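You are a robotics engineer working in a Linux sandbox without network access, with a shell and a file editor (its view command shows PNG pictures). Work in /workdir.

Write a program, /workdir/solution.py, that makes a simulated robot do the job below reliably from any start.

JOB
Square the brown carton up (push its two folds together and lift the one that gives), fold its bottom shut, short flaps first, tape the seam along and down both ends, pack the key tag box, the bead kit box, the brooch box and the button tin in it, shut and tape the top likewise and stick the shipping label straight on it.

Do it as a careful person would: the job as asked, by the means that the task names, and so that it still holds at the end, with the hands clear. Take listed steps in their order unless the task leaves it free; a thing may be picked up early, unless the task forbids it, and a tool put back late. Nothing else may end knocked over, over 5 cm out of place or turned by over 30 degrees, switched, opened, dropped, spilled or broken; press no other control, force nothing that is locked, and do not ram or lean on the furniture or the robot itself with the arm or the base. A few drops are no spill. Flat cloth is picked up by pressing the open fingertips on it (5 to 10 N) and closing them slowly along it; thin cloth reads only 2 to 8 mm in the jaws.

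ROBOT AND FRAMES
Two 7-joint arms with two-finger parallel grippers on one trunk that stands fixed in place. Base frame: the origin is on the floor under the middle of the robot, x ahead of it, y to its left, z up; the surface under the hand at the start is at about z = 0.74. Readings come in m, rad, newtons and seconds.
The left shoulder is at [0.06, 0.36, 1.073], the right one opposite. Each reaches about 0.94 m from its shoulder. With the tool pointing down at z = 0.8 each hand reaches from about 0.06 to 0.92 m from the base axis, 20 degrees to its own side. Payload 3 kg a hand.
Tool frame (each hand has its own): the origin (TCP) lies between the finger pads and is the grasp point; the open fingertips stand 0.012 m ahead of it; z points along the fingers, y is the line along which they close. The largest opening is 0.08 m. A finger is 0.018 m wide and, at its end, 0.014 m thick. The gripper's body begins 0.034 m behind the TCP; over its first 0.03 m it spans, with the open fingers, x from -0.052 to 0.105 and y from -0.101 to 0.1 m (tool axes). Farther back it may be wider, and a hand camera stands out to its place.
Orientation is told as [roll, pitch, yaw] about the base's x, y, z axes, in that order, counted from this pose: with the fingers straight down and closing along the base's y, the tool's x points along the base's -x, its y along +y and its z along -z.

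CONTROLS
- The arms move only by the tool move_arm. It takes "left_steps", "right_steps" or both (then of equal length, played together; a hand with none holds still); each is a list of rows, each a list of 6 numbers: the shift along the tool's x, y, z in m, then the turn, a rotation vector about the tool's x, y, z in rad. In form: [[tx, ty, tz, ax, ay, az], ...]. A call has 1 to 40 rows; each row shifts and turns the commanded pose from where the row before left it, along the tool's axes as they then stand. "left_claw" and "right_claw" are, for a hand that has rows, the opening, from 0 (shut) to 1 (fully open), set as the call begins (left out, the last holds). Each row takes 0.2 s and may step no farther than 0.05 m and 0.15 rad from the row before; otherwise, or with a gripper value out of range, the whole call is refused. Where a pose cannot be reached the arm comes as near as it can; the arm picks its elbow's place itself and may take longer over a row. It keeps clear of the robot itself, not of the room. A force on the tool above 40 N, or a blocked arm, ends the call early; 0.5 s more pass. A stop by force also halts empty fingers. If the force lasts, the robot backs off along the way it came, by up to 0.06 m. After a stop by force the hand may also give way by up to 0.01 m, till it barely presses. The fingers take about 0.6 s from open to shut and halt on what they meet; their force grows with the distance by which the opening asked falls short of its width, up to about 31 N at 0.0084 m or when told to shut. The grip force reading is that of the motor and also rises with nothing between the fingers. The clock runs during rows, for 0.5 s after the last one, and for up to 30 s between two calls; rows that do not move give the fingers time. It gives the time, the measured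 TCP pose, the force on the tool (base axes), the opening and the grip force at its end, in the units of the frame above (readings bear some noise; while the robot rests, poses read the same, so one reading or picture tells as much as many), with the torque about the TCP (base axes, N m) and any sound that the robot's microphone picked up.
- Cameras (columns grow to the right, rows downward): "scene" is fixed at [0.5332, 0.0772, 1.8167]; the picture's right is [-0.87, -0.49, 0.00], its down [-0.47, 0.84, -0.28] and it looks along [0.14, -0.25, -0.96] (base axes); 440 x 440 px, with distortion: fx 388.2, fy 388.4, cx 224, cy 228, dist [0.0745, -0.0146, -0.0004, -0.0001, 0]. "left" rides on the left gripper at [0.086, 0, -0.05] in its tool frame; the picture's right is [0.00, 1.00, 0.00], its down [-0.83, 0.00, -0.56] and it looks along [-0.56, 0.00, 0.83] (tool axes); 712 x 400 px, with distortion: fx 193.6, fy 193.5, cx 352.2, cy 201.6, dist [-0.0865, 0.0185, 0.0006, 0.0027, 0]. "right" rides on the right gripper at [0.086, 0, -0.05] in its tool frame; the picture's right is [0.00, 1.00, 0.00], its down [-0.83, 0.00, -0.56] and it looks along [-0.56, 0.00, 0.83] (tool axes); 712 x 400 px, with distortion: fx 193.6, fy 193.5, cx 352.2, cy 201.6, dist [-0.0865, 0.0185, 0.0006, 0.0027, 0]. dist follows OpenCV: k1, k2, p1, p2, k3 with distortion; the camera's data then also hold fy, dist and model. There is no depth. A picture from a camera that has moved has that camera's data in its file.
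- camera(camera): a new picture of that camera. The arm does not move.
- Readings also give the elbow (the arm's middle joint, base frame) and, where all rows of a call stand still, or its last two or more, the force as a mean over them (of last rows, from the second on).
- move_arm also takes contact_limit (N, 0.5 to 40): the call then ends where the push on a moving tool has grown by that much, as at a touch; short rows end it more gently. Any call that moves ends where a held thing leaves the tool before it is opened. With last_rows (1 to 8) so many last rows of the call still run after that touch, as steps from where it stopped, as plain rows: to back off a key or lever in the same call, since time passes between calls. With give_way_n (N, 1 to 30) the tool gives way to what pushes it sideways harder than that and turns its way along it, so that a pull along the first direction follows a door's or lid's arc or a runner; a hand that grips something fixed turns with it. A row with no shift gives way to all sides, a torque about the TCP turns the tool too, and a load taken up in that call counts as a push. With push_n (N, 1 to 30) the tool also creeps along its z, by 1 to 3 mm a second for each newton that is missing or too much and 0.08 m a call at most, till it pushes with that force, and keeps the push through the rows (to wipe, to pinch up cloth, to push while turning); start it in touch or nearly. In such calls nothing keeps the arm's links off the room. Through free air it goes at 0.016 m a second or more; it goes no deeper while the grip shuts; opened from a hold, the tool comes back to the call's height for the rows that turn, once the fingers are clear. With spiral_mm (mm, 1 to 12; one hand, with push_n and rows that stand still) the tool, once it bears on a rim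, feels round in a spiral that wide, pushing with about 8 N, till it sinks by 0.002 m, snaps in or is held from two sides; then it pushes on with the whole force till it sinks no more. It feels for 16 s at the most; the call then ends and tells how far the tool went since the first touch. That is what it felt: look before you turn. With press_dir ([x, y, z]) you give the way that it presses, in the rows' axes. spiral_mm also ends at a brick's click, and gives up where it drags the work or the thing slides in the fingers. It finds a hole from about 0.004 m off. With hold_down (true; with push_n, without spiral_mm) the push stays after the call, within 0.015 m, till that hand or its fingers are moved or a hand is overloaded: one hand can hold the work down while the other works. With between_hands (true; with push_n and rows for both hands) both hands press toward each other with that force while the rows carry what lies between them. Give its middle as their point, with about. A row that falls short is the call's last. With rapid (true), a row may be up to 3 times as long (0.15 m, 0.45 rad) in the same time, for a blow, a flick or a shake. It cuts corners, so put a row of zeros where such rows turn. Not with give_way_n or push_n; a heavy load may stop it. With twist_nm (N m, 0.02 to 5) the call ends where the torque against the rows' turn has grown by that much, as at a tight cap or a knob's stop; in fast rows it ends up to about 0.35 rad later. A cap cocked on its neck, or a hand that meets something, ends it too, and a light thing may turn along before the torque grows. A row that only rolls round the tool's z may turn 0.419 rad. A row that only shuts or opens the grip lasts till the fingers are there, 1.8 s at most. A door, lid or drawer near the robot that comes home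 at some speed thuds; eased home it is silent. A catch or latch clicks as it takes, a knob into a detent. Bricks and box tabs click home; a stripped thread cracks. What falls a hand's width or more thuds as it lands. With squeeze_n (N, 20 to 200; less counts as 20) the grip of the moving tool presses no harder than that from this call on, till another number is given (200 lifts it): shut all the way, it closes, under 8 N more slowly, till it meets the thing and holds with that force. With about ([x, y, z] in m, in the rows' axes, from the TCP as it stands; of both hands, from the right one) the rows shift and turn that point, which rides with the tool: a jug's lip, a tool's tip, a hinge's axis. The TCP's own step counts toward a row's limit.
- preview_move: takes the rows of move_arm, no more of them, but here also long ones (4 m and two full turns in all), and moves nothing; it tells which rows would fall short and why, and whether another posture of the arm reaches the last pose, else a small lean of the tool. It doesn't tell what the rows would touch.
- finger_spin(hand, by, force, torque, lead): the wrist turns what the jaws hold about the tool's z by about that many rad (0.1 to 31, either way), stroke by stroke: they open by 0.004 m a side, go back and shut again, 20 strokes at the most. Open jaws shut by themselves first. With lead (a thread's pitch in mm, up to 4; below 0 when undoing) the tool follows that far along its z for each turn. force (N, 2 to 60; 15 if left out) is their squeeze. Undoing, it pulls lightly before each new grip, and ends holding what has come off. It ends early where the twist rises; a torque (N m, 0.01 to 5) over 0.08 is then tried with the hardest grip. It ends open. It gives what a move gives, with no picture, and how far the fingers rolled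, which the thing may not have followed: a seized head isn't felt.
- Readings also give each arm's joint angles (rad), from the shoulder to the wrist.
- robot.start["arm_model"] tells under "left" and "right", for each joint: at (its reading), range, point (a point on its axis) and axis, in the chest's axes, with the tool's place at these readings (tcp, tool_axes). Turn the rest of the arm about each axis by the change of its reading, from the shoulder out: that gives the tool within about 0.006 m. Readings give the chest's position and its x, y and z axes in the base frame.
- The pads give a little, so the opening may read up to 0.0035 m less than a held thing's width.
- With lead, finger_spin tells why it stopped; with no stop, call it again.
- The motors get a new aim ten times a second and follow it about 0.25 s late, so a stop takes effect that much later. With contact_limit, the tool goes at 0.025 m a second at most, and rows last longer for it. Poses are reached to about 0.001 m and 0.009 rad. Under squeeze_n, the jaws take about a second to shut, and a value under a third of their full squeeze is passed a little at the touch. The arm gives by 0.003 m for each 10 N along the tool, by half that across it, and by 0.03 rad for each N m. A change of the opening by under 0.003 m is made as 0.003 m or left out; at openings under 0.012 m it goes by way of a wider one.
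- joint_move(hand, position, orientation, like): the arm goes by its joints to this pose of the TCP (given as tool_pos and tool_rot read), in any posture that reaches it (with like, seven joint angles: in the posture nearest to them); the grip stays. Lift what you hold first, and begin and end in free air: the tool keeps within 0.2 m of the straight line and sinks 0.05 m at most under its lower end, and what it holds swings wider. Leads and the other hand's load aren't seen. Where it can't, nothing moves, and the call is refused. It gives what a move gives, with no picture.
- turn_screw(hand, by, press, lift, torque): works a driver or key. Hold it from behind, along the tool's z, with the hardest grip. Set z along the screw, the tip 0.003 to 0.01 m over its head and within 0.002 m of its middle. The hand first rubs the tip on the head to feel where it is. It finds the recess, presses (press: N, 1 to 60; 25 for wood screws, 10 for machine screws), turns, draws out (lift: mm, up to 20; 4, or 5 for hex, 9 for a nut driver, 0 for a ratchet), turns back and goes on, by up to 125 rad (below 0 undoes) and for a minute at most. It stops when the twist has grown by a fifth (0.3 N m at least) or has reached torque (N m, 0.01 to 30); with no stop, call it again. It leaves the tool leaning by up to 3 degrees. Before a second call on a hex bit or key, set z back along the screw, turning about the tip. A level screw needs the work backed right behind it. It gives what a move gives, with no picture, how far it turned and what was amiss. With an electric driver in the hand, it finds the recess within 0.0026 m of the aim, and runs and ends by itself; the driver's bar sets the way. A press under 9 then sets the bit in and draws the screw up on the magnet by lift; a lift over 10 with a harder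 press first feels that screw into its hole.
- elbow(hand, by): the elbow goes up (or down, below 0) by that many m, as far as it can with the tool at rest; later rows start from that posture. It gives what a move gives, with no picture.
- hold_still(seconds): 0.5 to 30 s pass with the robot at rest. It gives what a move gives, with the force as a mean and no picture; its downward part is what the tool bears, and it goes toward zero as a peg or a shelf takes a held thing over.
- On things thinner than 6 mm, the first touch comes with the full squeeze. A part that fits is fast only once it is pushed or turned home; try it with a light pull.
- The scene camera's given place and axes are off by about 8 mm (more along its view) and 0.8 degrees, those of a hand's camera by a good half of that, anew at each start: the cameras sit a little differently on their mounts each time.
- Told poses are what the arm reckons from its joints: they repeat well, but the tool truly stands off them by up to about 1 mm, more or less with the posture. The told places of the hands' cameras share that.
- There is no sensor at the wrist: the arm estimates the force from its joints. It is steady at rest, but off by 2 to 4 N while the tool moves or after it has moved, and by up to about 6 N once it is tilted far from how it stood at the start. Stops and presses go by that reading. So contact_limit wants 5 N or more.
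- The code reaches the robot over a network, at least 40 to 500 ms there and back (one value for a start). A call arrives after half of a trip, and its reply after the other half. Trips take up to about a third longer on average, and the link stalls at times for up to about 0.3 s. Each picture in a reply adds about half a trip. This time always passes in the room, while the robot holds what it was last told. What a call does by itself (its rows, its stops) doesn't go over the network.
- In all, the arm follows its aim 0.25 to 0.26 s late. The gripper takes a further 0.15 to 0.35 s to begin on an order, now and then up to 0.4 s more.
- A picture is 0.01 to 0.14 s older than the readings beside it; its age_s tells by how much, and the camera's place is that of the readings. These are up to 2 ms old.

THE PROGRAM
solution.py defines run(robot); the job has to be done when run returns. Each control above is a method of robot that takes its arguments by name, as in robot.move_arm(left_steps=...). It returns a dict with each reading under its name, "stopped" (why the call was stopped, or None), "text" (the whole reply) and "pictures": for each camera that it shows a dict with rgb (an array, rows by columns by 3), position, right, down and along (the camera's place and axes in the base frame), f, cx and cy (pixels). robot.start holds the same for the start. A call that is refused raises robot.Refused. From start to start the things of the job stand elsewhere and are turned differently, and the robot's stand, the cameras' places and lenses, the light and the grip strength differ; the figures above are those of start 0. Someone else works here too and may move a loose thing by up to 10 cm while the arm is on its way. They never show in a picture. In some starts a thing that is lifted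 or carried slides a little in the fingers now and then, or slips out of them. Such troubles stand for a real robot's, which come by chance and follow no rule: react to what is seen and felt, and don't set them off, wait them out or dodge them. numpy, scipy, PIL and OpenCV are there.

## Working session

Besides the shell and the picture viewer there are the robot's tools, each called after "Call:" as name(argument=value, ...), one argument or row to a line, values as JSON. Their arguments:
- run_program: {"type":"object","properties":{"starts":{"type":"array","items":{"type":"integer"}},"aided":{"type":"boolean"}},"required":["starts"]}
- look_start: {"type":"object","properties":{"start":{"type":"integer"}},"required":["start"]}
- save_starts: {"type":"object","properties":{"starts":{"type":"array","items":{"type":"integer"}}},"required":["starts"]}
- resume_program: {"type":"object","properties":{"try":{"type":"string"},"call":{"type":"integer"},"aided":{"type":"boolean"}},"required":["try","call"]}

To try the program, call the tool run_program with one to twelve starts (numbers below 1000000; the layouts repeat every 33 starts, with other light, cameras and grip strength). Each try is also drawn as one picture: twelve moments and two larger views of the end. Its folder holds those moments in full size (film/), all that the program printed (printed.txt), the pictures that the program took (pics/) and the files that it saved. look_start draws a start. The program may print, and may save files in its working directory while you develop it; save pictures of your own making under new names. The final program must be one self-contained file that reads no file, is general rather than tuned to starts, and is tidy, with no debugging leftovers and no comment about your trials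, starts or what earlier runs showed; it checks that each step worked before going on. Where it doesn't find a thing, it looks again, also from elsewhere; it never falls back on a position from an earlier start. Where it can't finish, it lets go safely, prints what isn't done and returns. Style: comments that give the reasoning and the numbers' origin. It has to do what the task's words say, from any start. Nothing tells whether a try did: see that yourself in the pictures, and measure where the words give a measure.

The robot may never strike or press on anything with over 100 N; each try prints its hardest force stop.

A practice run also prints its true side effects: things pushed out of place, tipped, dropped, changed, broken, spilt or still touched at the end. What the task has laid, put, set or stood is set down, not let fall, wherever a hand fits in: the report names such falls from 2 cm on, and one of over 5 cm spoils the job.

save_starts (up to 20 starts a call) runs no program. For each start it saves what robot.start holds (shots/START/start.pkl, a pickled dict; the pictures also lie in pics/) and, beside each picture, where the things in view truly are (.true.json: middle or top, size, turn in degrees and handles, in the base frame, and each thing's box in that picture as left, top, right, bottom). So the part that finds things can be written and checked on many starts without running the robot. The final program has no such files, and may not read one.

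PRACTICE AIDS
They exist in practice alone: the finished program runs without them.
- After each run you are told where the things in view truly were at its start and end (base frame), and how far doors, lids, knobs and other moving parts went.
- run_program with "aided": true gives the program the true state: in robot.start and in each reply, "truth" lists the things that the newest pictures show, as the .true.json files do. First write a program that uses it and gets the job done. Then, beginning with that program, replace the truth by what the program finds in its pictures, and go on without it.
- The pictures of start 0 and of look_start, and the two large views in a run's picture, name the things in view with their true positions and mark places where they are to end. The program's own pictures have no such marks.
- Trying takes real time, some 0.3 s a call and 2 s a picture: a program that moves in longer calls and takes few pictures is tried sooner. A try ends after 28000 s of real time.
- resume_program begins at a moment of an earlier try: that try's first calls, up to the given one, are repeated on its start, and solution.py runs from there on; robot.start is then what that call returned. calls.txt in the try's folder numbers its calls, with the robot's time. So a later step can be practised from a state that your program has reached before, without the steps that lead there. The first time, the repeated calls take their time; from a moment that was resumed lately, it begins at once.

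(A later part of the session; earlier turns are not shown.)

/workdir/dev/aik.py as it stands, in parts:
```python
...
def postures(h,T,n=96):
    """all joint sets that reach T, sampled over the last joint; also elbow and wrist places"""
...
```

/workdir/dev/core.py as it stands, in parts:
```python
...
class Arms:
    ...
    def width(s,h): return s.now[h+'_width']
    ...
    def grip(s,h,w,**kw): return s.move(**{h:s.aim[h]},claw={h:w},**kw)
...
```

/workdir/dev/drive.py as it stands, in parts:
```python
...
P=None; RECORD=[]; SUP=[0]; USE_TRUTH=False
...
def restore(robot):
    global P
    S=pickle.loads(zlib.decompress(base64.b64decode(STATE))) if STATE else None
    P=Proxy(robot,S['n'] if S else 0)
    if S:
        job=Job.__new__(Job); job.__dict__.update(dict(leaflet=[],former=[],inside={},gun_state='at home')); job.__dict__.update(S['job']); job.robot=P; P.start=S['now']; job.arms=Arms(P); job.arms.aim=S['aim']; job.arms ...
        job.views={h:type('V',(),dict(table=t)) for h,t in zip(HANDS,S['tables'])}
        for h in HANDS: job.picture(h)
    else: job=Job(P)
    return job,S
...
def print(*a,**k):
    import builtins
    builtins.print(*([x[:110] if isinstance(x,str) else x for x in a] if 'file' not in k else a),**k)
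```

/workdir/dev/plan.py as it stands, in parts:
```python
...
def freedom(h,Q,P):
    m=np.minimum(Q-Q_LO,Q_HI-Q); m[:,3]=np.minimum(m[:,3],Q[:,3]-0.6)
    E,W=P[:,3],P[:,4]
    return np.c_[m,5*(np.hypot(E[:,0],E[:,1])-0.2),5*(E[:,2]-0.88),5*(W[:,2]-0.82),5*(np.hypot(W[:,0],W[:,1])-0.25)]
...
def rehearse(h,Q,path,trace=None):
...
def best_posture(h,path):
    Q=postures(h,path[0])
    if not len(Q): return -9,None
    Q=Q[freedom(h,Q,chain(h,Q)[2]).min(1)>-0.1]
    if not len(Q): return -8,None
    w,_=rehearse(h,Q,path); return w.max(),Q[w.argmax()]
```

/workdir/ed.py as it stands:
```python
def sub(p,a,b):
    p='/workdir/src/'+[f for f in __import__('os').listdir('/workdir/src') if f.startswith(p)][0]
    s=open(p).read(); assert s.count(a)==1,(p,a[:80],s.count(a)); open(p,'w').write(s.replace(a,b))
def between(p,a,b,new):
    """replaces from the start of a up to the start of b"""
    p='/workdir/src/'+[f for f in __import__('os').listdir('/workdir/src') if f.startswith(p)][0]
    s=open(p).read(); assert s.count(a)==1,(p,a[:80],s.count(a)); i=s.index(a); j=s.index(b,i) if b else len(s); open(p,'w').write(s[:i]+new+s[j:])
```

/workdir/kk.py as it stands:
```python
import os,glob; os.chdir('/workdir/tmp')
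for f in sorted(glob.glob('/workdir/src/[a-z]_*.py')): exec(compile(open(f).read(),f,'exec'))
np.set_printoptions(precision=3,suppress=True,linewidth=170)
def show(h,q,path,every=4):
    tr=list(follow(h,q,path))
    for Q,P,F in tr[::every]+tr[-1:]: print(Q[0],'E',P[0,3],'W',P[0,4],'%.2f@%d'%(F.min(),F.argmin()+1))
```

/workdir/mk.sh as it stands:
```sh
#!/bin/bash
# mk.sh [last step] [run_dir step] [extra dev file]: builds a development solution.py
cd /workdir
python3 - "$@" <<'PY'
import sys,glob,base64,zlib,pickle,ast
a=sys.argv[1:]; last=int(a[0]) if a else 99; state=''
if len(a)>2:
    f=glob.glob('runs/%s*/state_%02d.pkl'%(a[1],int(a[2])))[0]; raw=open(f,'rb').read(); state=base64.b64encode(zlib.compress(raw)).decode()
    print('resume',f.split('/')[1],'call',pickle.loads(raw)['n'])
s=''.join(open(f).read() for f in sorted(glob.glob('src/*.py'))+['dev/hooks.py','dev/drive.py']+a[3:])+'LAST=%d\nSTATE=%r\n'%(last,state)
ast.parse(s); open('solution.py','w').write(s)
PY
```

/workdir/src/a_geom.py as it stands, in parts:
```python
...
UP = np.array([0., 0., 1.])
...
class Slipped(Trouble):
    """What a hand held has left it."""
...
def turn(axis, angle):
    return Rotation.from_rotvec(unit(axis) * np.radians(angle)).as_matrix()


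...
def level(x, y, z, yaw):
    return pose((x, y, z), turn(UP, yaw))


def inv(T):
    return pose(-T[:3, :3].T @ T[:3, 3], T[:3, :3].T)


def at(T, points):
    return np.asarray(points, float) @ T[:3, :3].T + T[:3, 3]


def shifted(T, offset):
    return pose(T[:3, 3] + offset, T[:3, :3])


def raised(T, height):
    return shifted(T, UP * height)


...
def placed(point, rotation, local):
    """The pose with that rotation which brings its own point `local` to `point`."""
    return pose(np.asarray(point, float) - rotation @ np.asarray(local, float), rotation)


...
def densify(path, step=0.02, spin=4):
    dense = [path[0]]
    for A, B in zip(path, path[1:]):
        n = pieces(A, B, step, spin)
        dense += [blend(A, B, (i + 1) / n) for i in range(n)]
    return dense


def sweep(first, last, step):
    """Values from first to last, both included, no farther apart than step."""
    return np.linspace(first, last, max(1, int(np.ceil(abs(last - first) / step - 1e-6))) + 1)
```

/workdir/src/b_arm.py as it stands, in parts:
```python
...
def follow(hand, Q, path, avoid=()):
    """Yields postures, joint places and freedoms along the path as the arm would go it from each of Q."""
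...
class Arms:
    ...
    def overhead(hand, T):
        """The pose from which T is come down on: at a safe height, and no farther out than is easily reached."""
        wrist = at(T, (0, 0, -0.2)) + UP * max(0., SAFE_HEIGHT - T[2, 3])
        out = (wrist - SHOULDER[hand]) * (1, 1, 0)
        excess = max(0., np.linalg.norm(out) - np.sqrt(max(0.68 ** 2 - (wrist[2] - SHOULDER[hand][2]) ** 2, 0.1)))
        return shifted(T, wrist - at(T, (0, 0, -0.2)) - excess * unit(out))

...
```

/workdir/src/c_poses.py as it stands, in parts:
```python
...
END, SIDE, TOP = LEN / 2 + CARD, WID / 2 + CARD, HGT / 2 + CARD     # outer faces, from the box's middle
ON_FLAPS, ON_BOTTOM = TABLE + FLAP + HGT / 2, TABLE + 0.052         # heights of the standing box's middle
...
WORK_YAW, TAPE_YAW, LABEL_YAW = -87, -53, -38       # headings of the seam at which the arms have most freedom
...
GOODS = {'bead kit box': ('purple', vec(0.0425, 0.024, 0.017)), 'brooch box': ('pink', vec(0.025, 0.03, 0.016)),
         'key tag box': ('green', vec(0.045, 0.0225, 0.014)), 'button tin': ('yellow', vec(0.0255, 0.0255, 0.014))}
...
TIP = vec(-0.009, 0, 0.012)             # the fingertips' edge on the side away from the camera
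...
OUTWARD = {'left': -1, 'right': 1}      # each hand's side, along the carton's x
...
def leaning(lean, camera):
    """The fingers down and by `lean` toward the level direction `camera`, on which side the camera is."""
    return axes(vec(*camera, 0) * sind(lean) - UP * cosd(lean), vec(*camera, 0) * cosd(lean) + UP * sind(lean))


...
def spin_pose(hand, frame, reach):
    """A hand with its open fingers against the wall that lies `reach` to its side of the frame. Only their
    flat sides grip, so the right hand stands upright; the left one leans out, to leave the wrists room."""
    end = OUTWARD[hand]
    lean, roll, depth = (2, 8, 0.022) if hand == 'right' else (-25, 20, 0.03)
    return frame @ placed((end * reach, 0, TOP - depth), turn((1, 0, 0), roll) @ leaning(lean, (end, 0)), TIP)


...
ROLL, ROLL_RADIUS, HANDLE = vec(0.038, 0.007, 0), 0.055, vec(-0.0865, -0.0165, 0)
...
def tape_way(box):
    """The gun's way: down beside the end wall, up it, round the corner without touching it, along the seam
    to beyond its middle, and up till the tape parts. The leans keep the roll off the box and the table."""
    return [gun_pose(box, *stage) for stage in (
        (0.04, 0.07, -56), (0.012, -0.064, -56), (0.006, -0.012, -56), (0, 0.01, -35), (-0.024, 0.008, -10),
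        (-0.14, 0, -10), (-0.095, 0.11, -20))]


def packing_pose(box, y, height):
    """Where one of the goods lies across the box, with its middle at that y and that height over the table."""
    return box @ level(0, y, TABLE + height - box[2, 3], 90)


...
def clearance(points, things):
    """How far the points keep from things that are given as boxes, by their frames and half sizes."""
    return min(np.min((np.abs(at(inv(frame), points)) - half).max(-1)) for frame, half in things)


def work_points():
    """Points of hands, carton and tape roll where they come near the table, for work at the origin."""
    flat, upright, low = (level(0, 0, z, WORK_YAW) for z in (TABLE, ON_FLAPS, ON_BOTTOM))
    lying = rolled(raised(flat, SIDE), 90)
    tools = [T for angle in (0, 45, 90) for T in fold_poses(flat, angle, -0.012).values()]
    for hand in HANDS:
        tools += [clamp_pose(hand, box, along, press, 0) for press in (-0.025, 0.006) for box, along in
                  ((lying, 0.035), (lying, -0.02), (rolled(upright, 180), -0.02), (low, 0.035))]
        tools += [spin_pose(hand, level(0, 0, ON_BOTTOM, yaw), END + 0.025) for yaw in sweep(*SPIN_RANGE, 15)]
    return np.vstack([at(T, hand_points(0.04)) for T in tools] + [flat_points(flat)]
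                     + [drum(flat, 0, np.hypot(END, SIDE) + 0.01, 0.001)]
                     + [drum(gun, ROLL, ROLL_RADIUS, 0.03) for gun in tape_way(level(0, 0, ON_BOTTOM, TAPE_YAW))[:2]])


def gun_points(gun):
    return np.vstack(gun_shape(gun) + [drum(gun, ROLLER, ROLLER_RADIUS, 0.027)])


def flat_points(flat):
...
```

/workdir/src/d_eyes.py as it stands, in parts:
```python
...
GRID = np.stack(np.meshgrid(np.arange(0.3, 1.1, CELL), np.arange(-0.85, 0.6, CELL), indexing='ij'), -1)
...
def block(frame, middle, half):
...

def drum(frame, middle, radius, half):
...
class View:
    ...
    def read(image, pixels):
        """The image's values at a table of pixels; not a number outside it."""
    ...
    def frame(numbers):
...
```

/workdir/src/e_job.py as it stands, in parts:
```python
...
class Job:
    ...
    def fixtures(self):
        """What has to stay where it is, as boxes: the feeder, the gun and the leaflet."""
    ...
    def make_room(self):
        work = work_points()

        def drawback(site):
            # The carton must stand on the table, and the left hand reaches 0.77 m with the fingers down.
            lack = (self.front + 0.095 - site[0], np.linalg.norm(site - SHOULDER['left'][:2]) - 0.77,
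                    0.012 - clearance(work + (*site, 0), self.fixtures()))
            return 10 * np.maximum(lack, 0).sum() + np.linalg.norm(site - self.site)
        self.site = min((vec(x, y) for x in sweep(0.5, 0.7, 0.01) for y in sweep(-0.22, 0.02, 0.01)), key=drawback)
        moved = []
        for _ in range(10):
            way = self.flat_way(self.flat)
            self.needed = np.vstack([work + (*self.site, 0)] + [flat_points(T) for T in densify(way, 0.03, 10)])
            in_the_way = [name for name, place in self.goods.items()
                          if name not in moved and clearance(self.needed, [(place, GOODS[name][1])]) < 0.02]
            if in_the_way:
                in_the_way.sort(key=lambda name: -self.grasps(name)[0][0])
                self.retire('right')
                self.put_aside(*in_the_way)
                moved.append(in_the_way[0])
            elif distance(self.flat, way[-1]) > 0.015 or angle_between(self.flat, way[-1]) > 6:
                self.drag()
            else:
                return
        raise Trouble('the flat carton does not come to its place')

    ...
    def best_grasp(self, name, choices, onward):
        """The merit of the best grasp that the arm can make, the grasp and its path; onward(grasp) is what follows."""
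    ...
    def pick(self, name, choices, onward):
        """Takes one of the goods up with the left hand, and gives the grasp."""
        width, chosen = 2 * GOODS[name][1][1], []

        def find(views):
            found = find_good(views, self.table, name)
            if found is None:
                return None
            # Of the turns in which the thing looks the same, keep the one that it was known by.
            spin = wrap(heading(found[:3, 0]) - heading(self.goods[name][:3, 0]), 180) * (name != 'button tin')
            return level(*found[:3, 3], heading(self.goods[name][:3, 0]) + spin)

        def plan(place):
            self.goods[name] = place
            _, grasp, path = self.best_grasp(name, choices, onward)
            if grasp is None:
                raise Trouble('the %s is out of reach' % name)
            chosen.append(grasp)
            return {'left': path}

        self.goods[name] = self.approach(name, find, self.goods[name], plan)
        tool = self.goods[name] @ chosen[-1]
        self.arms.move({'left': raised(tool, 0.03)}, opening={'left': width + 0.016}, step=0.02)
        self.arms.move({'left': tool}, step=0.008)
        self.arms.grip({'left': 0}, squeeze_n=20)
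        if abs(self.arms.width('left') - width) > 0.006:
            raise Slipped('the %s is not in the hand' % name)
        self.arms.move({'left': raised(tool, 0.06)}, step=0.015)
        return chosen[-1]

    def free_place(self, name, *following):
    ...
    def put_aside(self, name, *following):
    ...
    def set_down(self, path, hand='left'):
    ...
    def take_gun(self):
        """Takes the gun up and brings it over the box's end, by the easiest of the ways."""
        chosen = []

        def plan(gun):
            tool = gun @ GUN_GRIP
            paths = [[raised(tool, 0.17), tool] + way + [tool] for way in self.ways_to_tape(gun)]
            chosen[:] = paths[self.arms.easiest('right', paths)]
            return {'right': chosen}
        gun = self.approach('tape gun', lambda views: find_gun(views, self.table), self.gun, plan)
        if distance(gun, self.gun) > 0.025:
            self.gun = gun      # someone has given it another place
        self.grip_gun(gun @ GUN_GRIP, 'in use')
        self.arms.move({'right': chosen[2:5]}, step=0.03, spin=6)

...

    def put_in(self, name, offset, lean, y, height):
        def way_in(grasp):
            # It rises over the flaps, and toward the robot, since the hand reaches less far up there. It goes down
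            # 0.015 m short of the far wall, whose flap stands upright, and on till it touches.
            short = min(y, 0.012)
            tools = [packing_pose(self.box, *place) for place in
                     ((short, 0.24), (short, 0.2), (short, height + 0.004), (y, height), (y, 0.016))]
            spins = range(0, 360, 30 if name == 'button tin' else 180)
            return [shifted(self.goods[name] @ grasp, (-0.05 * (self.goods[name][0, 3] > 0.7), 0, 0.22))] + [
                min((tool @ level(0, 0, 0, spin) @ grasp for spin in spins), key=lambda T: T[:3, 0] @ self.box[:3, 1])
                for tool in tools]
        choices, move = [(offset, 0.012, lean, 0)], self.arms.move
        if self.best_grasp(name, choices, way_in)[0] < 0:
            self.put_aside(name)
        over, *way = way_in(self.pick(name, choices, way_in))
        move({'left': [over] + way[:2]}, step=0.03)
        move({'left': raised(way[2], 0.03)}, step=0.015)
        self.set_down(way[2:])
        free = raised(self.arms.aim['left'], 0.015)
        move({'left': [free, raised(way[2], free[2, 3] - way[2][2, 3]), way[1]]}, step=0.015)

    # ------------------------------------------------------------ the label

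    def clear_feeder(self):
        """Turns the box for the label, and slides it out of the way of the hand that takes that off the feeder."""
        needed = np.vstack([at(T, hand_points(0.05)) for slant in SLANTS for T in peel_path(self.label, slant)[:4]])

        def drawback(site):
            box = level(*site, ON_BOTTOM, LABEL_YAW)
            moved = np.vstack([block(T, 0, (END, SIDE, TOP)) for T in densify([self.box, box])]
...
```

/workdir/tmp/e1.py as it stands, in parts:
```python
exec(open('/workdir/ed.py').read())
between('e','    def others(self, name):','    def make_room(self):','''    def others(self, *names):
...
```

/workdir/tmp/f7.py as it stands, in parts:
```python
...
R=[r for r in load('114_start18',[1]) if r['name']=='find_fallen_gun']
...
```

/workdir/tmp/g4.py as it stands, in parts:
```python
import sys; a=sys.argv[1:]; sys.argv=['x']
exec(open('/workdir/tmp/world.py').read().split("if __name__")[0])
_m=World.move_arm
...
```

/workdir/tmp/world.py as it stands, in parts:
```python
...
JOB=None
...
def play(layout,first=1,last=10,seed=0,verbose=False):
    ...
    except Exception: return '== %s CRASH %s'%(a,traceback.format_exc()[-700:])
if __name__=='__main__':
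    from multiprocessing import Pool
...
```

```bash
cd /workdir/tmp; time python3 world.py 1 10 0 | sed 's/ \(but\|bea\|key\|bro\)(\([0-9.,-]*\))/ \1/g' | cut -c1-150 | awk '/^==/{printf "\n%s", $0; next}{sub(/^ +/," | "); printf "%s",$0}'
```

```text
== 0/0 site [ 0.62 -0.11] but bea key bro  (24s)
== 1/0 site [ 0.6 -0.1] key bro bea  (24s)
== 2/0 site [ 0.62 -0.11] but key bro  (23s) | pick<put_aside l/feeder 0.003
== 3/0 site [ 0.57 -0.07] bea key but  (23s) | spin<tape l free(1) -0.113 | look<seek l free(1) 0.067
== 4/0 site [ 0.54 -0.1 ] but key bea bro  (24s) | run_tape<tape r free(5) 0.029
== 5/0 site [ 0.62 -0.02] but key bea  (23s)
== 6/0 site [ 0.59 -0.11] but key bro bea  (24s)
== 7/0 site [ 0.52 -0.05] but key bro  (23s) | spin<tape l free(5) -0.100 | look<seek l free(9) -0.179 | spin<tape l free(9) -0.115 | square_up l/feeder 0.002 | roll<turn_over l/feeder 0.003
== 8/0 site [ 0.54 -0.11] but bea key  (23s) | run_tape<tape r free(5) 0.037
== 9/0 site [ 0.57 -0.09] but bea bro  (24s) | run_tape<tape r free(5) 0.056 | pick<put_aside l/feeder -0.005
== 10/0 site [ 0.61 -0.1 ] but key bea bro  (24s)
== 11/0 site [0.5  0.02] but bea key bro  (24s) | take_gun<tape r free(9) -0.010 | run_tape<tape r free(9) -0.026 | run_tape<tape r free(4) -0.091 | run_tape<tape r free(6) 0.014 | put_gun<tape r free(5) -0.042 | run_tape<tape r free(5) -0.116
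== 12/0 site [ 0.62 -0.08] key but  (23s)
== 13/0 site [ 0.55 -0.11] but bro bea key  (24s) | pick<put_aside l/feeder 0.002
== 14/0 site [ 0.55 -0.12] key bea but bro  (24s)
== 15/0 site [ 0.62 -0.11] bea key but  (23s)
== 16/0 site [ 0.59 -0.11] bea key bro  (23s) | pick<put_aside l/feeder 0.001
== 17/0 site [ 0.52 -0.19] key bea bro  (24s)
== 18/0 site [ 0.55 -0.09] bro key bea  (24s) | look<seek gap body/crank 0.018 | run_tape<tape r free(1) 0.066 | run_tape<tape r free(5) 0.023 | drag<make_room l/feeder -0.004
== 19/0 site [ 0.6  -0.11] but bea key bro  (24s)
== 20/0 site [ 0.55 -0.11] but bro bea  (23s) | put_gun<tape r free(6) -0.046 | look<seek r free(6) 0.031
== 21/0 site [ 0.62 -0.11] but key  (22s)
== 22/0 site [ 0.58 -0.11] bro key bea but  (25s)
== 23/0 site [ 0.51 -0.12] bea but  (23s) | bend_near_flap<pack l free(6) 0.050 | run_tape<tape r free(5) 0.009 | spin<tape l free(9) -0.050 | look<seek l free(9) -0.142 | roll<turn_over l/feeder 0.001
== 24/0 site [ 0.61 -0.1 ] but bea  (22s)
== 25/0 site [ 0.62 -0.11] but bro bea key  (24s)
== 26/0 site [ 0.62 -0.11] bro key bea but  (24s)
== 27/0 site [ 0.51 -0.04] key but  (22s) | spin<tape l free(5) -0.095 | look<seek l free(9) -0.170 | bend_near_flap<pack l free(6) -0.079 | put_gun<tape r free(9) -0.087 | spin<tape l free(9) -0.110
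== 28/0 site [ 0.62 -0.11] but bro key bea  (23s)
== 29/0 site [ 0.56 -0.11] but key bea  (23s)
== 30/0 site [ 0.59 -0.11] but key bro  (24s)
== 31/0 site [ 0.56 -0.11] but bro key bea  (24s)
real	6m15.254s
user	12m24.743s
sys	0m0.562s
```

```bash
cd /workdir/tmp; cat > g5.py <<'E'
exec(open('/workdir/tmp/mock.py').read())
def sp(hand,frame,reach,lean,roll,depth):
    end=OUTWARD[hand]; return frame@placed((end*reach,0,TOP-depth),turn((1,0,0),roll)@leaning(lean,(end,0)),TIP)
def ease(hand,site,z,first,last,reach,lean,roll):
    way=[level(*site,z,y) for y in sweep(first,last,8)]; d=0.03 if hand=='left' else 0.022
    path=[raised(sp(hand,way[0],reach+0.01,lean,roll,d),0.07)]+[sp(hand,T,reach,lean,roll,d) for T in way]; path.append(raised(path[-1],0.07))
    return best_posture(hand,[Arms.overhead(hand,path[0])]+path)[1]
SEG=[(-87,-53,END),(-53,-124,END),(-34,-124,SIDE),(-34,-53,END),(-53,-87,END),(-53,-38,END)]
for site in ((0.62,-0.11),(0.52,-0.05),(0.51,-0.12),(0.5,0.02)):
    print(site)
    for lean,roll in ((-25,20),(-25,8),(-25,0),(-25,-10),(-25,35),(-12,20),(-12,0)):
        print('  L',lean,roll,*['|'+' '.join('%5.2f'%ease('left',site,z,*s,lean,roll) for s in SEG) for z in (ON_FLAPS,ON_BOTTOM)])
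    print('  R',*['|'+' '.join('%5.2f'%ease('right',site,z,*s,2,8) for s in SEG) for z in (ON_FLAPS,ON_BOTTOM)])
E
time python3 g5.py
```

```text
(0.62, -0.11)
  L -25 20 | 0.73  0.41  0.47  0.73  0.61  0.80 | 0.70  0.25  0.39  0.73  0.58  0.69
  L -25 8 | 0.71  0.48  0.58  0.80  0.69  0.78 | 0.71  0.39  0.44  0.73  0.67  0.77
  L -25 0 | 0.69  0.56  0.53  0.72  0.72  0.76 | 0.61  0.53  0.40  0.72  0.63  0.73
  L -25 -10 | 0.78  0.40  0.46  0.75  0.70  0.74 | 0.72  0.45  0.50  0.72  0.67  0.70
  L -25 35 | 0.70  0.08 -0.00  0.58  0.22  0.28 | 0.58  0.12  0.05  0.58  0.23  0.20
  L -12 20 | 0.81  0.59  0.72  0.82  0.79  0.82 | 0.80  0.50  0.62  0.82  0.76  0.81
  L -12 0 | 0.83  0.67  0.72  0.81  0.77  0.82 | 0.84  0.57  0.60  0.80  0.76  0.79
  R | 0.83  0.66  0.77  0.89  0.83  0.88 | 0.75  0.67  0.77  0.90  0.84  0.88
(0.52, -0.05)
  L -25 20 | 0.30  0.23  0.42  0.36  0.38  0.43 | 0.21  0.30  0.47  0.36  0.42  0.39
  L -25 8 | 0.10 -0.58  0.35 -0.40 -0.37 -0.41 | 0.50 -0.71  0.37  0.03 -0.71 -0.04
  L -25 0 | 0.46  0.37  0.32 -0.22  0.47  0.36 | 0.41  0.32  0.32 -0.62  0.47  0.47
  L -25 -10 | 0.48  0.45  0.42  0.45  0.47  0.48 | 0.50  0.45  0.27  0.45  0.45  0.42
  L -25 35 |-0.01  0.31 -0.01  0.17  0.36  0.28 |-0.06 -0.09 -0.02  0.17  0.37  0.34
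  L -12 20 | 0.49  0.47  0.38  0.46  0.47  0.46 | 0.58  0.30  0.41  0.46  0.40  0.41
  L -12 0 | 0.60  0.54  0.59  0.58  0.57  0.57 | 0.57  0.50  0.55  0.56  0.56  0.56
  R | 0.67  0.53  0.55  0.83  0.67  0.85 | 0.66  0.54  0.60  0.81  0.64  0.78
(0.51, -0.12)
  L -25 20 | 0.59  0.26  0.15  0.27  0.29  0.32 | 0.62 -0.10 -0.03  0.27  0.31  0.34
  L -25 8 | 0.60  0.21  0.33  0.41  0.23  0.38 | 0.52  0.25  0.21  0.41  0.25  0.25
  L -25 0 | 0.59  0.37  0.42  0.50  0.53  0.59 | 0.39  0.34  0.39  0.50  0.52  0.59
  L -25 -10 | 0.60  0.40  0.46  0.59  0.56  0.58 | 0.43  0.37  0.40  0.59  0.43  0.46
  L -25 35 |-0.10  0.03  0.21  0.08  0.15  0.18 |-0.25  0.05  0.22  0.08  0.05  0.23
  L -12 20 | 0.59  0.51  0.46  0.36  0.51  0.47 | 0.63  0.51  0.46  0.36  0.51  0.51
  L -12 0 | 0.70  0.64  0.62  0.60  0.67  0.68 | 0.70  0.58  0.57  0.60  0.66  0.69
  R | 0.56  0.39  0.40  0.78  0.56  0.76 | 0.55  0.30  0.50  0.75  0.56  0.77
(0.5, 0.02)
  L -25 20 | 0.26  0.25 -0.24  0.27  0.25  0.25 | 0.18  0.25 -0.37  0.29  0.25  0.25
  L -25 8 | 0.21  0.17  0.11  0.28  0.25  0.28 | 0.33  0.20  0.19  0.27  0.28  0.25
  L -25 0 | 0.25  0.30  0.09  0.27  0.30  0.17 | 0.34  0.29  0.14  0.26  0.29  0.29
  L -25 -10 | 0.35  0.31  0.35  0.15  0.34  0.31 | 0.35  0.30  0.11  0.14  0.33  0.32
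  L -25 35 |-0.20  0.02 -0.04  0.20  0.02  0.24 |-0.37  0.02 -0.04  0.20  0.02  0.23
  L -12 20 | 0.21  0.37  0.38  0.38  0.37  0.29 | 0.14 -0.07  0.28  0.38 -0.03  0.29
  L -12 0 | 0.43  0.42  0.48  0.40  0.42  0.41 | 0.42  0.40  0.43  0.38  0.40  0.40
  R | 0.71  0.61  0.64  0.84  0.69  0.84 | 0.70  0.59  0.70  0.83  0.69  0.79
real	0m7.282s
user	0m7.401s
sys	0m0.068s
```

```bash
cd /workdir/tmp; cat > g6.py <<'E'
import os; os.environ['OMP_NUM_THREADS']='1'
exec(open('/workdir/tmp/g5.py').read().split('SEG=')[0])
def traj(hand,site,z,first,last,reach,lean,roll):
    way=[level(*site,z,y) for y in sweep(first,last,8)]; d=0.03 if hand=='left' else 0.022
    path=[raised(sp(hand,way[0],reach+0.01,lean,roll,d),0.07)]+[sp(hand,T,reach-0.003,lean,roll,d) for T in way]; path.append(raised(path[-1],0.07))
    path=[Arms.overhead(hand,path[0])]+path
    Q=postures(hand,path[0]); Q=Q[freedom(hand,Q).min(1)>0]; e=rehearse(hand,Q,path); Q=Q[e>=min(0.45,e.max()-0.15)]; Q=Q[::max(1,len(Q)//5)]
    out=[]
    for A,B in zip(path,path[1:]):
        Q=list(follow(hand,Q,[A,B]))[-1][0]; out.append(Q)
    return np.array(out[1:-1]),e.max()
SEG=[(-87,-53,END),(-53,-124,END),(-34,-124,SIDE),(-34,-53,END)]
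SITES=((0.62,-0.11),(0.52,-0.05),(0.51,-0.12),(0.52,-0.19))
RT={(site,s):traj('right',site,ON_BOTTOM,*s,2,8)[0] for site in SITES for s in SEG}
for lean,roll in ((-25,20),(-25,0),(-25,-10),(-18,10),(-18,0),(-12,10),(-12,0),(-30,0)):
    out=[]
    for s in SEG:
        es,gs=[],[]
        for site in SITES:
            L,e=traj('left',site,ON_BOTTOM,*s,lean,roll); R=RT[site,s]; es.append(e)
            gs.append(min(gap(a,b) for k in range(0,len(L),2) for a in L[k] for b in R[k]))
        out.append('e%5.2f g%6.3f %-11s'%(min(es),min(gs)[0],'/'.join(min(gs)[1:])))
    print(lean,roll,*out)
E
time python3 g6.py
```

```text
-25 20 e 0.49 g 0.101 l7/j6       e-0.03 g 0.101 l7/j6       e 0.36 g 0.038 l7/j6       e 0.27 g 0.096 l7/crank   
-25 0 e 0.53 g 0.105 l7/j6       e 0.43 g 0.100 j6/j6       e 0.39 g 0.037 l7/j6       e 0.47 g 0.097 l7/crank   
-25 -10 e 0.51 g 0.061 j6/j6       e 0.40 g 0.085 j6/j6       e 0.37 g 0.019 j6/j6       e 0.45 g 0.089 j6/crank   
-18 10 e 0.56 g 0.080 l7/j6       e 0.45 g 0.081 l7/j6       e 0.49 g 0.010 l7/j6       e 0.41 g 0.061 l7/crank   
-18 0 e 0.54 g 0.054 j6/j6       e 0.48 g 0.087 l7/j6       e 0.47 g 0.014 l7/j6       e 0.52 g 0.068 l7/crank   
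-12 10 e 0.59 g 0.060 l7/j6       e 0.48 g 0.061 l7/j6       e 0.54 g-0.012 l7/j6       e 0.48 g 0.036 l7/crank   
-12 0 e 0.58 g 0.067 l7/j6       e 0.51 g 0.069 l7/j6       e 0.55 g-0.006 l7/j6       e 0.56 g 0.043 l7/crank   
-30 0 e 0.46 g 0.117 l7/j6       e 0.31 g 0.049 j6/j6       e 0.29 g 0.052 l7/j6       e 0.39 g 0.111 l7/j6      
real	0m11.749s
user	0m11.694s
sys	0m0.044s
```

```bash
cd /workdir; python3 - <<'E'
exec(open('/workdir/ed.py').read())
sub('c',"(-25, 20, 0.03)","(-25, 0, 0.03)")
E
cd tmp; cat > g7.py <<'E'
import sys; a=sys.argv[1:]; sys.argv=['x']
exec(open('/workdir/tmp/world.py').read().split("if __name__")[0])
tiles=[]
for l in map(int,a):
    play(l,1,0); job=JOB; g0=dict(job.goods); f0=job.flat; play(l,1,1); site=JOB.site
    im=np.full((420,620,3),255,np.uint8); px=lambda P:np.c_[(0.6-P[:,1])*430,(1.2-P[:,0])*430].astype(np.int32)
    for p in px(GRID[job.table][::3]): im[min(p[1],419),min(p[0],619)]=220
    W=work_points()+(*site,0); c=np.array([clearance(w[None],job.fixtures()) for w in W])
    for p,w,k in zip(px(W),W,c): cv2.circle(im,tuple(p),1 if k>0.02 else 4,(255,0,0) if w[2]<0.82 else (255,200,150),-1) if k>0.02 else cv2.circle(im,tuple(p),3,(0,0,255),-1)
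    def box(F,h,col): cv2.polylines(im,[cv2.convexHull(px(block(F,0,np.array(h))))],True,col)
    for F,h in job.fixtures()[:3]: box(F,h,(0,0,0))
    for F,h in job.leaflet: cv2.polylines(im,[px(at(F,[(-0.15,-h[1],-0.2),(-0.15,h[1],-0.2)]))],False,(0,0,0),2)
    for n,T in g0.items(): box(T,GOODS[n][1],(0,160,0))
    box(f0,(0.187,0.126,0.005),(0,100,160)); cv2.putText(im,'%d %s'%(l,np.round(site,2)),(5,15),0,0.5,(0,0,0)); tiles.append(im)
    i=c.argsort()[:3]; print(l,site,[(np.round(W[k],3),round(c[k],3)) for k in i],[np.round(np.r_[at(F,(-.15,0,-.2))[:2],h[1]],3) for F,h in job.leaflet],np.round(job.gun[:2,3],3),np.round(job.label[:2,3],3),job.front)
cv2.imwrite('a.png',np.vstack([np.hstack(tiles[i:i+2]) for i in range(0,len(tiles),2)]))
E
python3 g7.py 11 7 23 27 17 5
```

```text
11 [0.5  0.02] [(array([0.62 , 0.139, 0.745]), np.float64(0.01)), (array([0.631, 0.187, 0.803]), np.float64(0.012)), (array([0.615, 0.13 , 0.808]), np.float64(0.012))] [array([ 0.89 , -0.017,  0.218])] [ 0.651 -0.375] [0.699 0.171] 0.37
7 [ 0.52 -0.05] [(array([0.646, 0.213, 0.815]), np.float64(-0.0)), (array([0.648, 0.182, 0.815]), np.float64(-0.0)), (array([0.623, 0.181, 0.815]), np.float64(0.0))] [array([ 0.89 , -0.035,  0.205])] [ 0.691 -0.386] [0.688 0.216] 0.375
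23 [ 0.51 -0.12] [(array([ 0.672, -0.385,  0.794]), np.float64(-0.001)), (array([0.636, 0.143, 0.815]), np.float64(-0.0)), (array([0.638, 0.112, 0.815]), np.float64(-0.0))] [array([ 0.865, -0.13 ,  0.205])] [ 0.667 -0.448] [0.687 0.121] 0.42
27 [ 0.51 -0.04] [(array([ 0.672, -0.305,  0.808]), np.float64(0.013)), (array([ 0.672, -0.305,  0.794]), np.float64(0.014)), (array([ 0.568, -0.385,  0.813]), np.float64(0.015))] [array([ 0.92 , -0.047,  0.213])] [ 0.634 -0.421] [0.733 0.166] 0.375
17 [ 0.52 -0.19] [(array([0.646, 0.073, 0.815]), np.float64(0.012)), (array([0.577, 0.159, 0.827]), np.float64(0.014)), (array([0.621, 0.072, 0.815]), np.float64(0.014))] [array([ 0.95 , -0.177,  0.158])] [ 0.67 -0.54] [0.657 0.159] 0.42
5 [ 0.62 -0.02] [(array([ 0.678, -0.365,  0.813]), np.float64(0.015)), (array([ 0.677, -0.334,  0.813]), np.float64(0.015)), (array([ 0.661, -0.326,  0.808]), np.float64(0.016))] [array([1.04, 0.  , 0.22])] [ 0.71  -0.381] [0.879 0.166] 0.515
```

View /workdir/tmp/a.png

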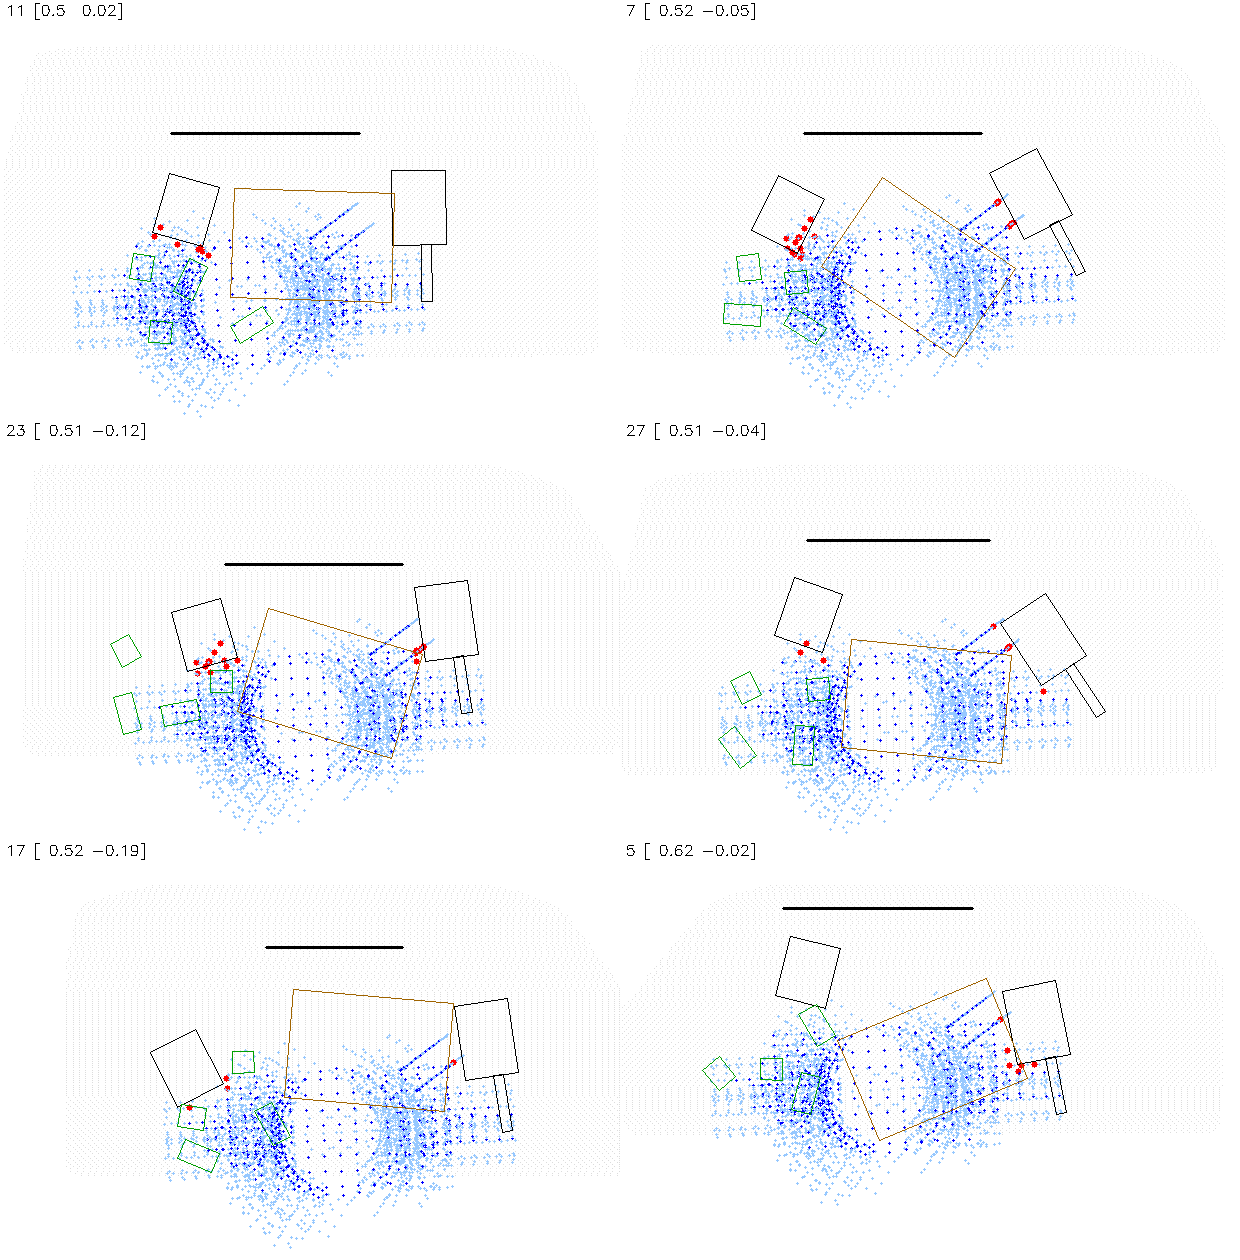

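```bash
cd /workdir; python3 - <<'E'
exec(open('/workdir/ed.py').read())
sub('c','''"""Points of hands, carton and tape roll where they come near the table, for work at the origin."""''','''"""Points of hands and carton where they come near the table, for work at the origin."""''')
sub('c','''                     + [drum(flat, 0, np.hypot(END, SIDE) + 0.01, 0.001)]
                     + [drum(gun, ROLL, ROLL_RADIUS, 0.03) for gun in tape_way(level(0, 0, ON_BOTTOM, TAPE_YAW))[:2]])''','''                     + [drum(flat, 0, np.hypot(END, SIDE) + 0.01, 0.001)])''')
sub('e','''        work = work_points()

''','''        work, taping = work_points(), gun_points(tape_way(level(0, 0, ON_BOTTOM, TAPE_YAW))[0]) - 0.1 * UP

''')
sub('e','''                    0.012 - clearance(work + (*site, 0), self.fixtures()))
''','''                    0.012 - clearance(work + (*site, 0), self.fixtures()),
                    0.012 - clearance(taping + (*site, 0), self.leaflet))
''')
sub('e',"self.needed = np.vstack([work + (*self.site, 0)] + [flat_points(T) for T in densify(way, 0.03, 10)])","self.needed = np.vstack([np.vstack([work, taping]) + (*self.site, 0)]\n                                    + [flat_points(T) for T in densify(way, 0.03, 10)])")
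sub('c',"    return min(np.min((np.abs(at(inv(frame), points)) - half).max(-1)) for frame, half in things)","    return min([1] + [np.min((np.abs(at(inv(frame), points)) - half).max(-1)) for frame, half in things])")
E
cd tmp;  python3 g7.py 11 7 23 27 17 5 | cut -c1-220; python3 world.py 1 10 0 3 4 7 11 20 23 27 17 5 8 | sed 's/ \(but\|bea\|key\|bro\)(\([0-9.,-]*\))/ \1/g' | cut -c1-150 | awk '/^==/{printf "\n%s", $0; next}{sub(/^ +/," | "); printf "%s",$0}'
```

```text
11 [ 0.5  -0.11] [(array([0.628, 0.122, 0.815]), np.float64(0.007)), (array([0.626, 0.153, 0.815]), np.float64(0.008)), (array([0.617, 0.131, 0.831]), np.float64(0.016))] [array([ 0.89 , -0.017,  0.218])] [ 0.651 -0.375]
7 [ 0.52 -0.12] [(array([ 0.632, -0.353,  0.786]), np.float64(0.015)), (array([ 0.673, -0.368,  0.815]), np.float64(0.017)), (array([ 0.647, -0.339,  0.815]), np.float64(0.017))] [array([ 0.89 , -0.035,  0.205])] [ 0.691
23 [ 0.54 -0.15] [(array([0.641, 0.112, 0.815]), np.float64(-0.0)), (array([0.666, 0.113, 0.815]), np.float64(-0.0)), (array([0.668, 0.082, 0.815]), np.float64(-0.0))] [array([ 0.865, -0.13 ,  0.205])] [ 0.667 -0.448] [0
27 [ 0.52 -0.08] [(array([0.65 , 0.118, 0.803]), np.float64(0.013)), (array([ 0.577, -0.394,  0.813]), np.float64(0.015)), (array([ 0.575, -0.366,  0.802]), np.float64(0.016))] [array([ 0.92 , -0.047,  0.213])] [ 0.634 -
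17 [ 0.53 -0.2 ] [(array([0.587, 0.149, 0.827]), np.float64(0.012)), (array([0.631, 0.062, 0.815]), np.float64(0.015)), (array([0.566, 0.172, 0.823]), np.float64(0.018))] [array([ 0.95 , -0.177,  0.158])] [ 0.67 -0.54] [
5 [ 0.61 -0.06] [(array([ 0.663, -0.315,  0.802]), np.float64(0.012)), (array([ 0.665, -0.346,  0.802]), np.float64(0.016)), (array([ 0.738, -0.31 ,  0.815]), np.float64(0.017))] [array([1.04, 0.  , 0.22])] [ 0.71  -0.38

== 3/0 site [ 0.57 -0.09] bea key but  (23s)
== 4/0 site [ 0.54 -0.1 ] but key bea bro  (25s) | run_tape<tape r free(5) 0.029
== 7/0 site [ 0.52 -0.12] but key bro  (23s)
== 11/0 site [ 0.5  -0.11] bea key bro  (23s) | run_tape<tape r free(5) -0.021 | spin<tape l free(6) 0.076 | look<seek l free(9) -0.088 | run_tape<tape r free(9) -0.005 | roll<turn_over l/feeder 0.003
== 20/0 site [ 0.55 -0.11] but bro bea  (22s) | put_gun<tape r free(6) -0.046 | look<seek r free(6) 0.031
== 23/0 site [ 0.54 -0.15] bea but  (22s) | roll<turn_over l/feeder 0.003
== 27/0 site [ 0.52 -0.08] key but  (21s) | bend_near_flap<pack l free(6) -0.054
== 17/0 site [ 0.53 -0.2 ] key but bro  (23s)
== 5/0 site [ 0.61 -0.06] but key bea  (23s)
== 8/0 site [ 0.54 -0.11] but bea key  (23s) | run_tape<tape r free(5) 0.037
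```

```bash
cd /workdir; python3 - <<'E'
exec(open('/workdir/ed.py').read())
between('e','    def put_in(self, name, offset, lean, y, height):','    # ------------------------------------------------------------ the label','''    def put_in(self, name, offset, lean, y, height):
        def way_in(grasp):
            # It rises over the flaps, and toward the robot where the hand would have to stretch. It goes down
            # 0.015 m short of the far wall, whose flap stands upright, and on till it touches.
            short, tool = min(y, 0.012), self.goods[name] @ grasp
            places = [packing_pose(self.box, *place) for place in
                      ((short, 0.24), (short, height + 0.004), (y, height), (y, 0.016))]
            spins = [level(0, 0, 0, spin) @ grasp for spin in range(0, 360, 30 if name == 'button tin' else 180)]
            return [shifted(tool, (-0.05 * (tool[0, 3] > 0.7), 0, 0.22))] + [
                min((place @ spin for spin in spins), key=lambda T: T[:3, 0] @ self.box[:3, 1]) for place in places]
        choices, move = [(offset, 0.012, lean, 0)], self.arms.move
        if self.best_grasp(name, choices, way_in)[0] < 0:
            self.put_aside(name)
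        risen, over, *way = way_in(self.pick(name, choices, way_in))
        move({'left': [risen, over]}, step=0.03)
        for _ in range(3):
            try:
                move({'left': raised(way[0], 0.03)}, step=0.015)
                self.set_down(way)
                break
            except Slipped:     # it has fallen straight down, and is taken up from there to be laid in its place
                move({'left': raised(way[0], 0.03)}, opening={'left': 0.08}, step=0.015, dwell=2)
                move({'left': raised(way[0], -0.012)}, step=0.0025, contact_limit=6)
                self.take_hold(name)
        free = raised(self.arms.aim['left'], 0.015)
        move({'left': [free, raised(way[0], free[2, 3] - way[0][2, 3]), raised(over, -0.04)]}, step=0.015)

''')
sub('e','''        self.arms.grip({'left': 0}, squeeze_n=20)
        if abs(self.arms.width('left') - width) > 0.006:
            raise Slipped('the %s is not in the hand' % name)
        self.arms.move({'left': raised(tool, 0.06)}, step=0.015)
        return chosen[-1]
''','''        self.take_hold(name)
        self.arms.move({'left': raised(tool, 0.06)}, step=0.015)
        return chosen[-1]

    def take_hold(self, name):
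        self.arms.grip({'left': 0}, squeeze_n=20)
        if abs(self.arms.width('left') - 2 * GOODS[name][1][1]) > 0.006:
            raise Slipped('the %s is not in the hand' % name)
''')
sub('e',"        width, chosen = 2 * GOODS[name][1][1], []\n","        chosen = []\n")
sub('e',"opening={'left': width + 0.016}, step=0.02)","opening={'left': 2 * GOODS[name][1][1] + 0.016}, step=0.02)")
s=open('/workdir/dev/drive.py').read()
s=s.replace("job.arms.fixtures=job.fixtures() if S['step'] else []","job.arms.fixtures=job.fixtures() if S['step'] else []; job.__dict__.setdefault('needed',work_points()+(*job.site,0))")
open('/workdir/dev/drive.py','w').write(s)
E
cat dev/drops.py dev/dA.py; cd tmp; python3 world.py 1 7 0 1 2 | cut -c1-150; cd ..; ./mk.sh
```

```text
def recover(job):
    for _ in range(5):
        try:
            job.let_go(); job.fetch_gun(); log('RECOVERED'); return True
        except Trouble as e:
            log('FAILED fetch',repr(e)[:120],' < '.join('%s:%d'%(f.name,f.lineno) for f in traceback.extract_tb(e.__traceback__)[::-1][:5]))
    log('GAVE UP'); return False
def run(robot):
    job,S=restore(robot); arms=job.arms
    if CALL: P.n=CALL+2
    arms.now=P.hold_still(seconds=0.5); arms.aim={h:arms.measured(h) for h in HANDS}
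    if BOX:
        job.box=level(*BOX[:2],ON_FLAPS,BOX[2]); job.flaps=np.full(4,90.); job.gun_state='astray'
        if not recover(job): return
    for stage,share in DROPS:
        log('DROP',stage,share,'call',P.n)
        try:
            job.measure_box(); job.spin(TAPE_YAW-heading(job.box[:3,0]))
            arms.prepare('right', [raised(job.gun, 0.17) @ GUN_GRIP, job.gun @ GUN_GRIP])
            arms.prepare('left', [hold_pose(job.box, 0.08), hold_pose(job.box, 0)])
            arms.move({'left': hold_pose(job.box, 0.07)}, opening={'left': 0.08})
            arms.move({'left': hold_pose(job.box, -0.007)}, step=0.008)
            job.take_gun()
            way=[g@GUN_GRIP for g in tape_way(job.box)]
            if stage<0:
                mid=job.ways_to_tape(job.gun)[2][1]; arms.move({'right':blend(arms.aim['right'],mid,share)},step=0.03,spin=6)
            else:
                way=[raised(T,0.006)for T in way]; way=[arms.aim['right']]+way
                arms.move({'right':way[1:stage+1]+[blend(way[stage],way[stage+1],share)]},step=0.02,spin=5)
            arms.grip({'right':0.08})
        except Trouble as e: log('FAILED drop',repr(e)[:100])
        if not recover(job): return
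    log('DONE')
CALL=373; BOX=(0.547,-0.093,-52); DROPS=[(-1,0.4),(5,0.5),(1,0.9),(-1,0.2)]
== 1/0 site [ 0.6 -0.1] key(0.71,0.22) bro(0.63,0.32) bea(0.54,0.26)  (16s)
== 2/0 site [ 0.62 -0.11] but(0.74,0.20) key(0.74,0.30) bro(0.79,0.40)  (15s)
     pick<put_aside l/feeder 0.003
```

```bash
cd /workdir; python3 - <<'E'
exec(open('/workdir/ed.py').read())
sub('e',"""        for _ in range(3):
            try:
                move({'left': raised(way[0], 0.03)}, step=0.015)""","""        while True:
            try:
                move({'left': raised(way[0], 0.03)}, step=0.015)""")
E
./mk.sh
```

```text
(no output)
```

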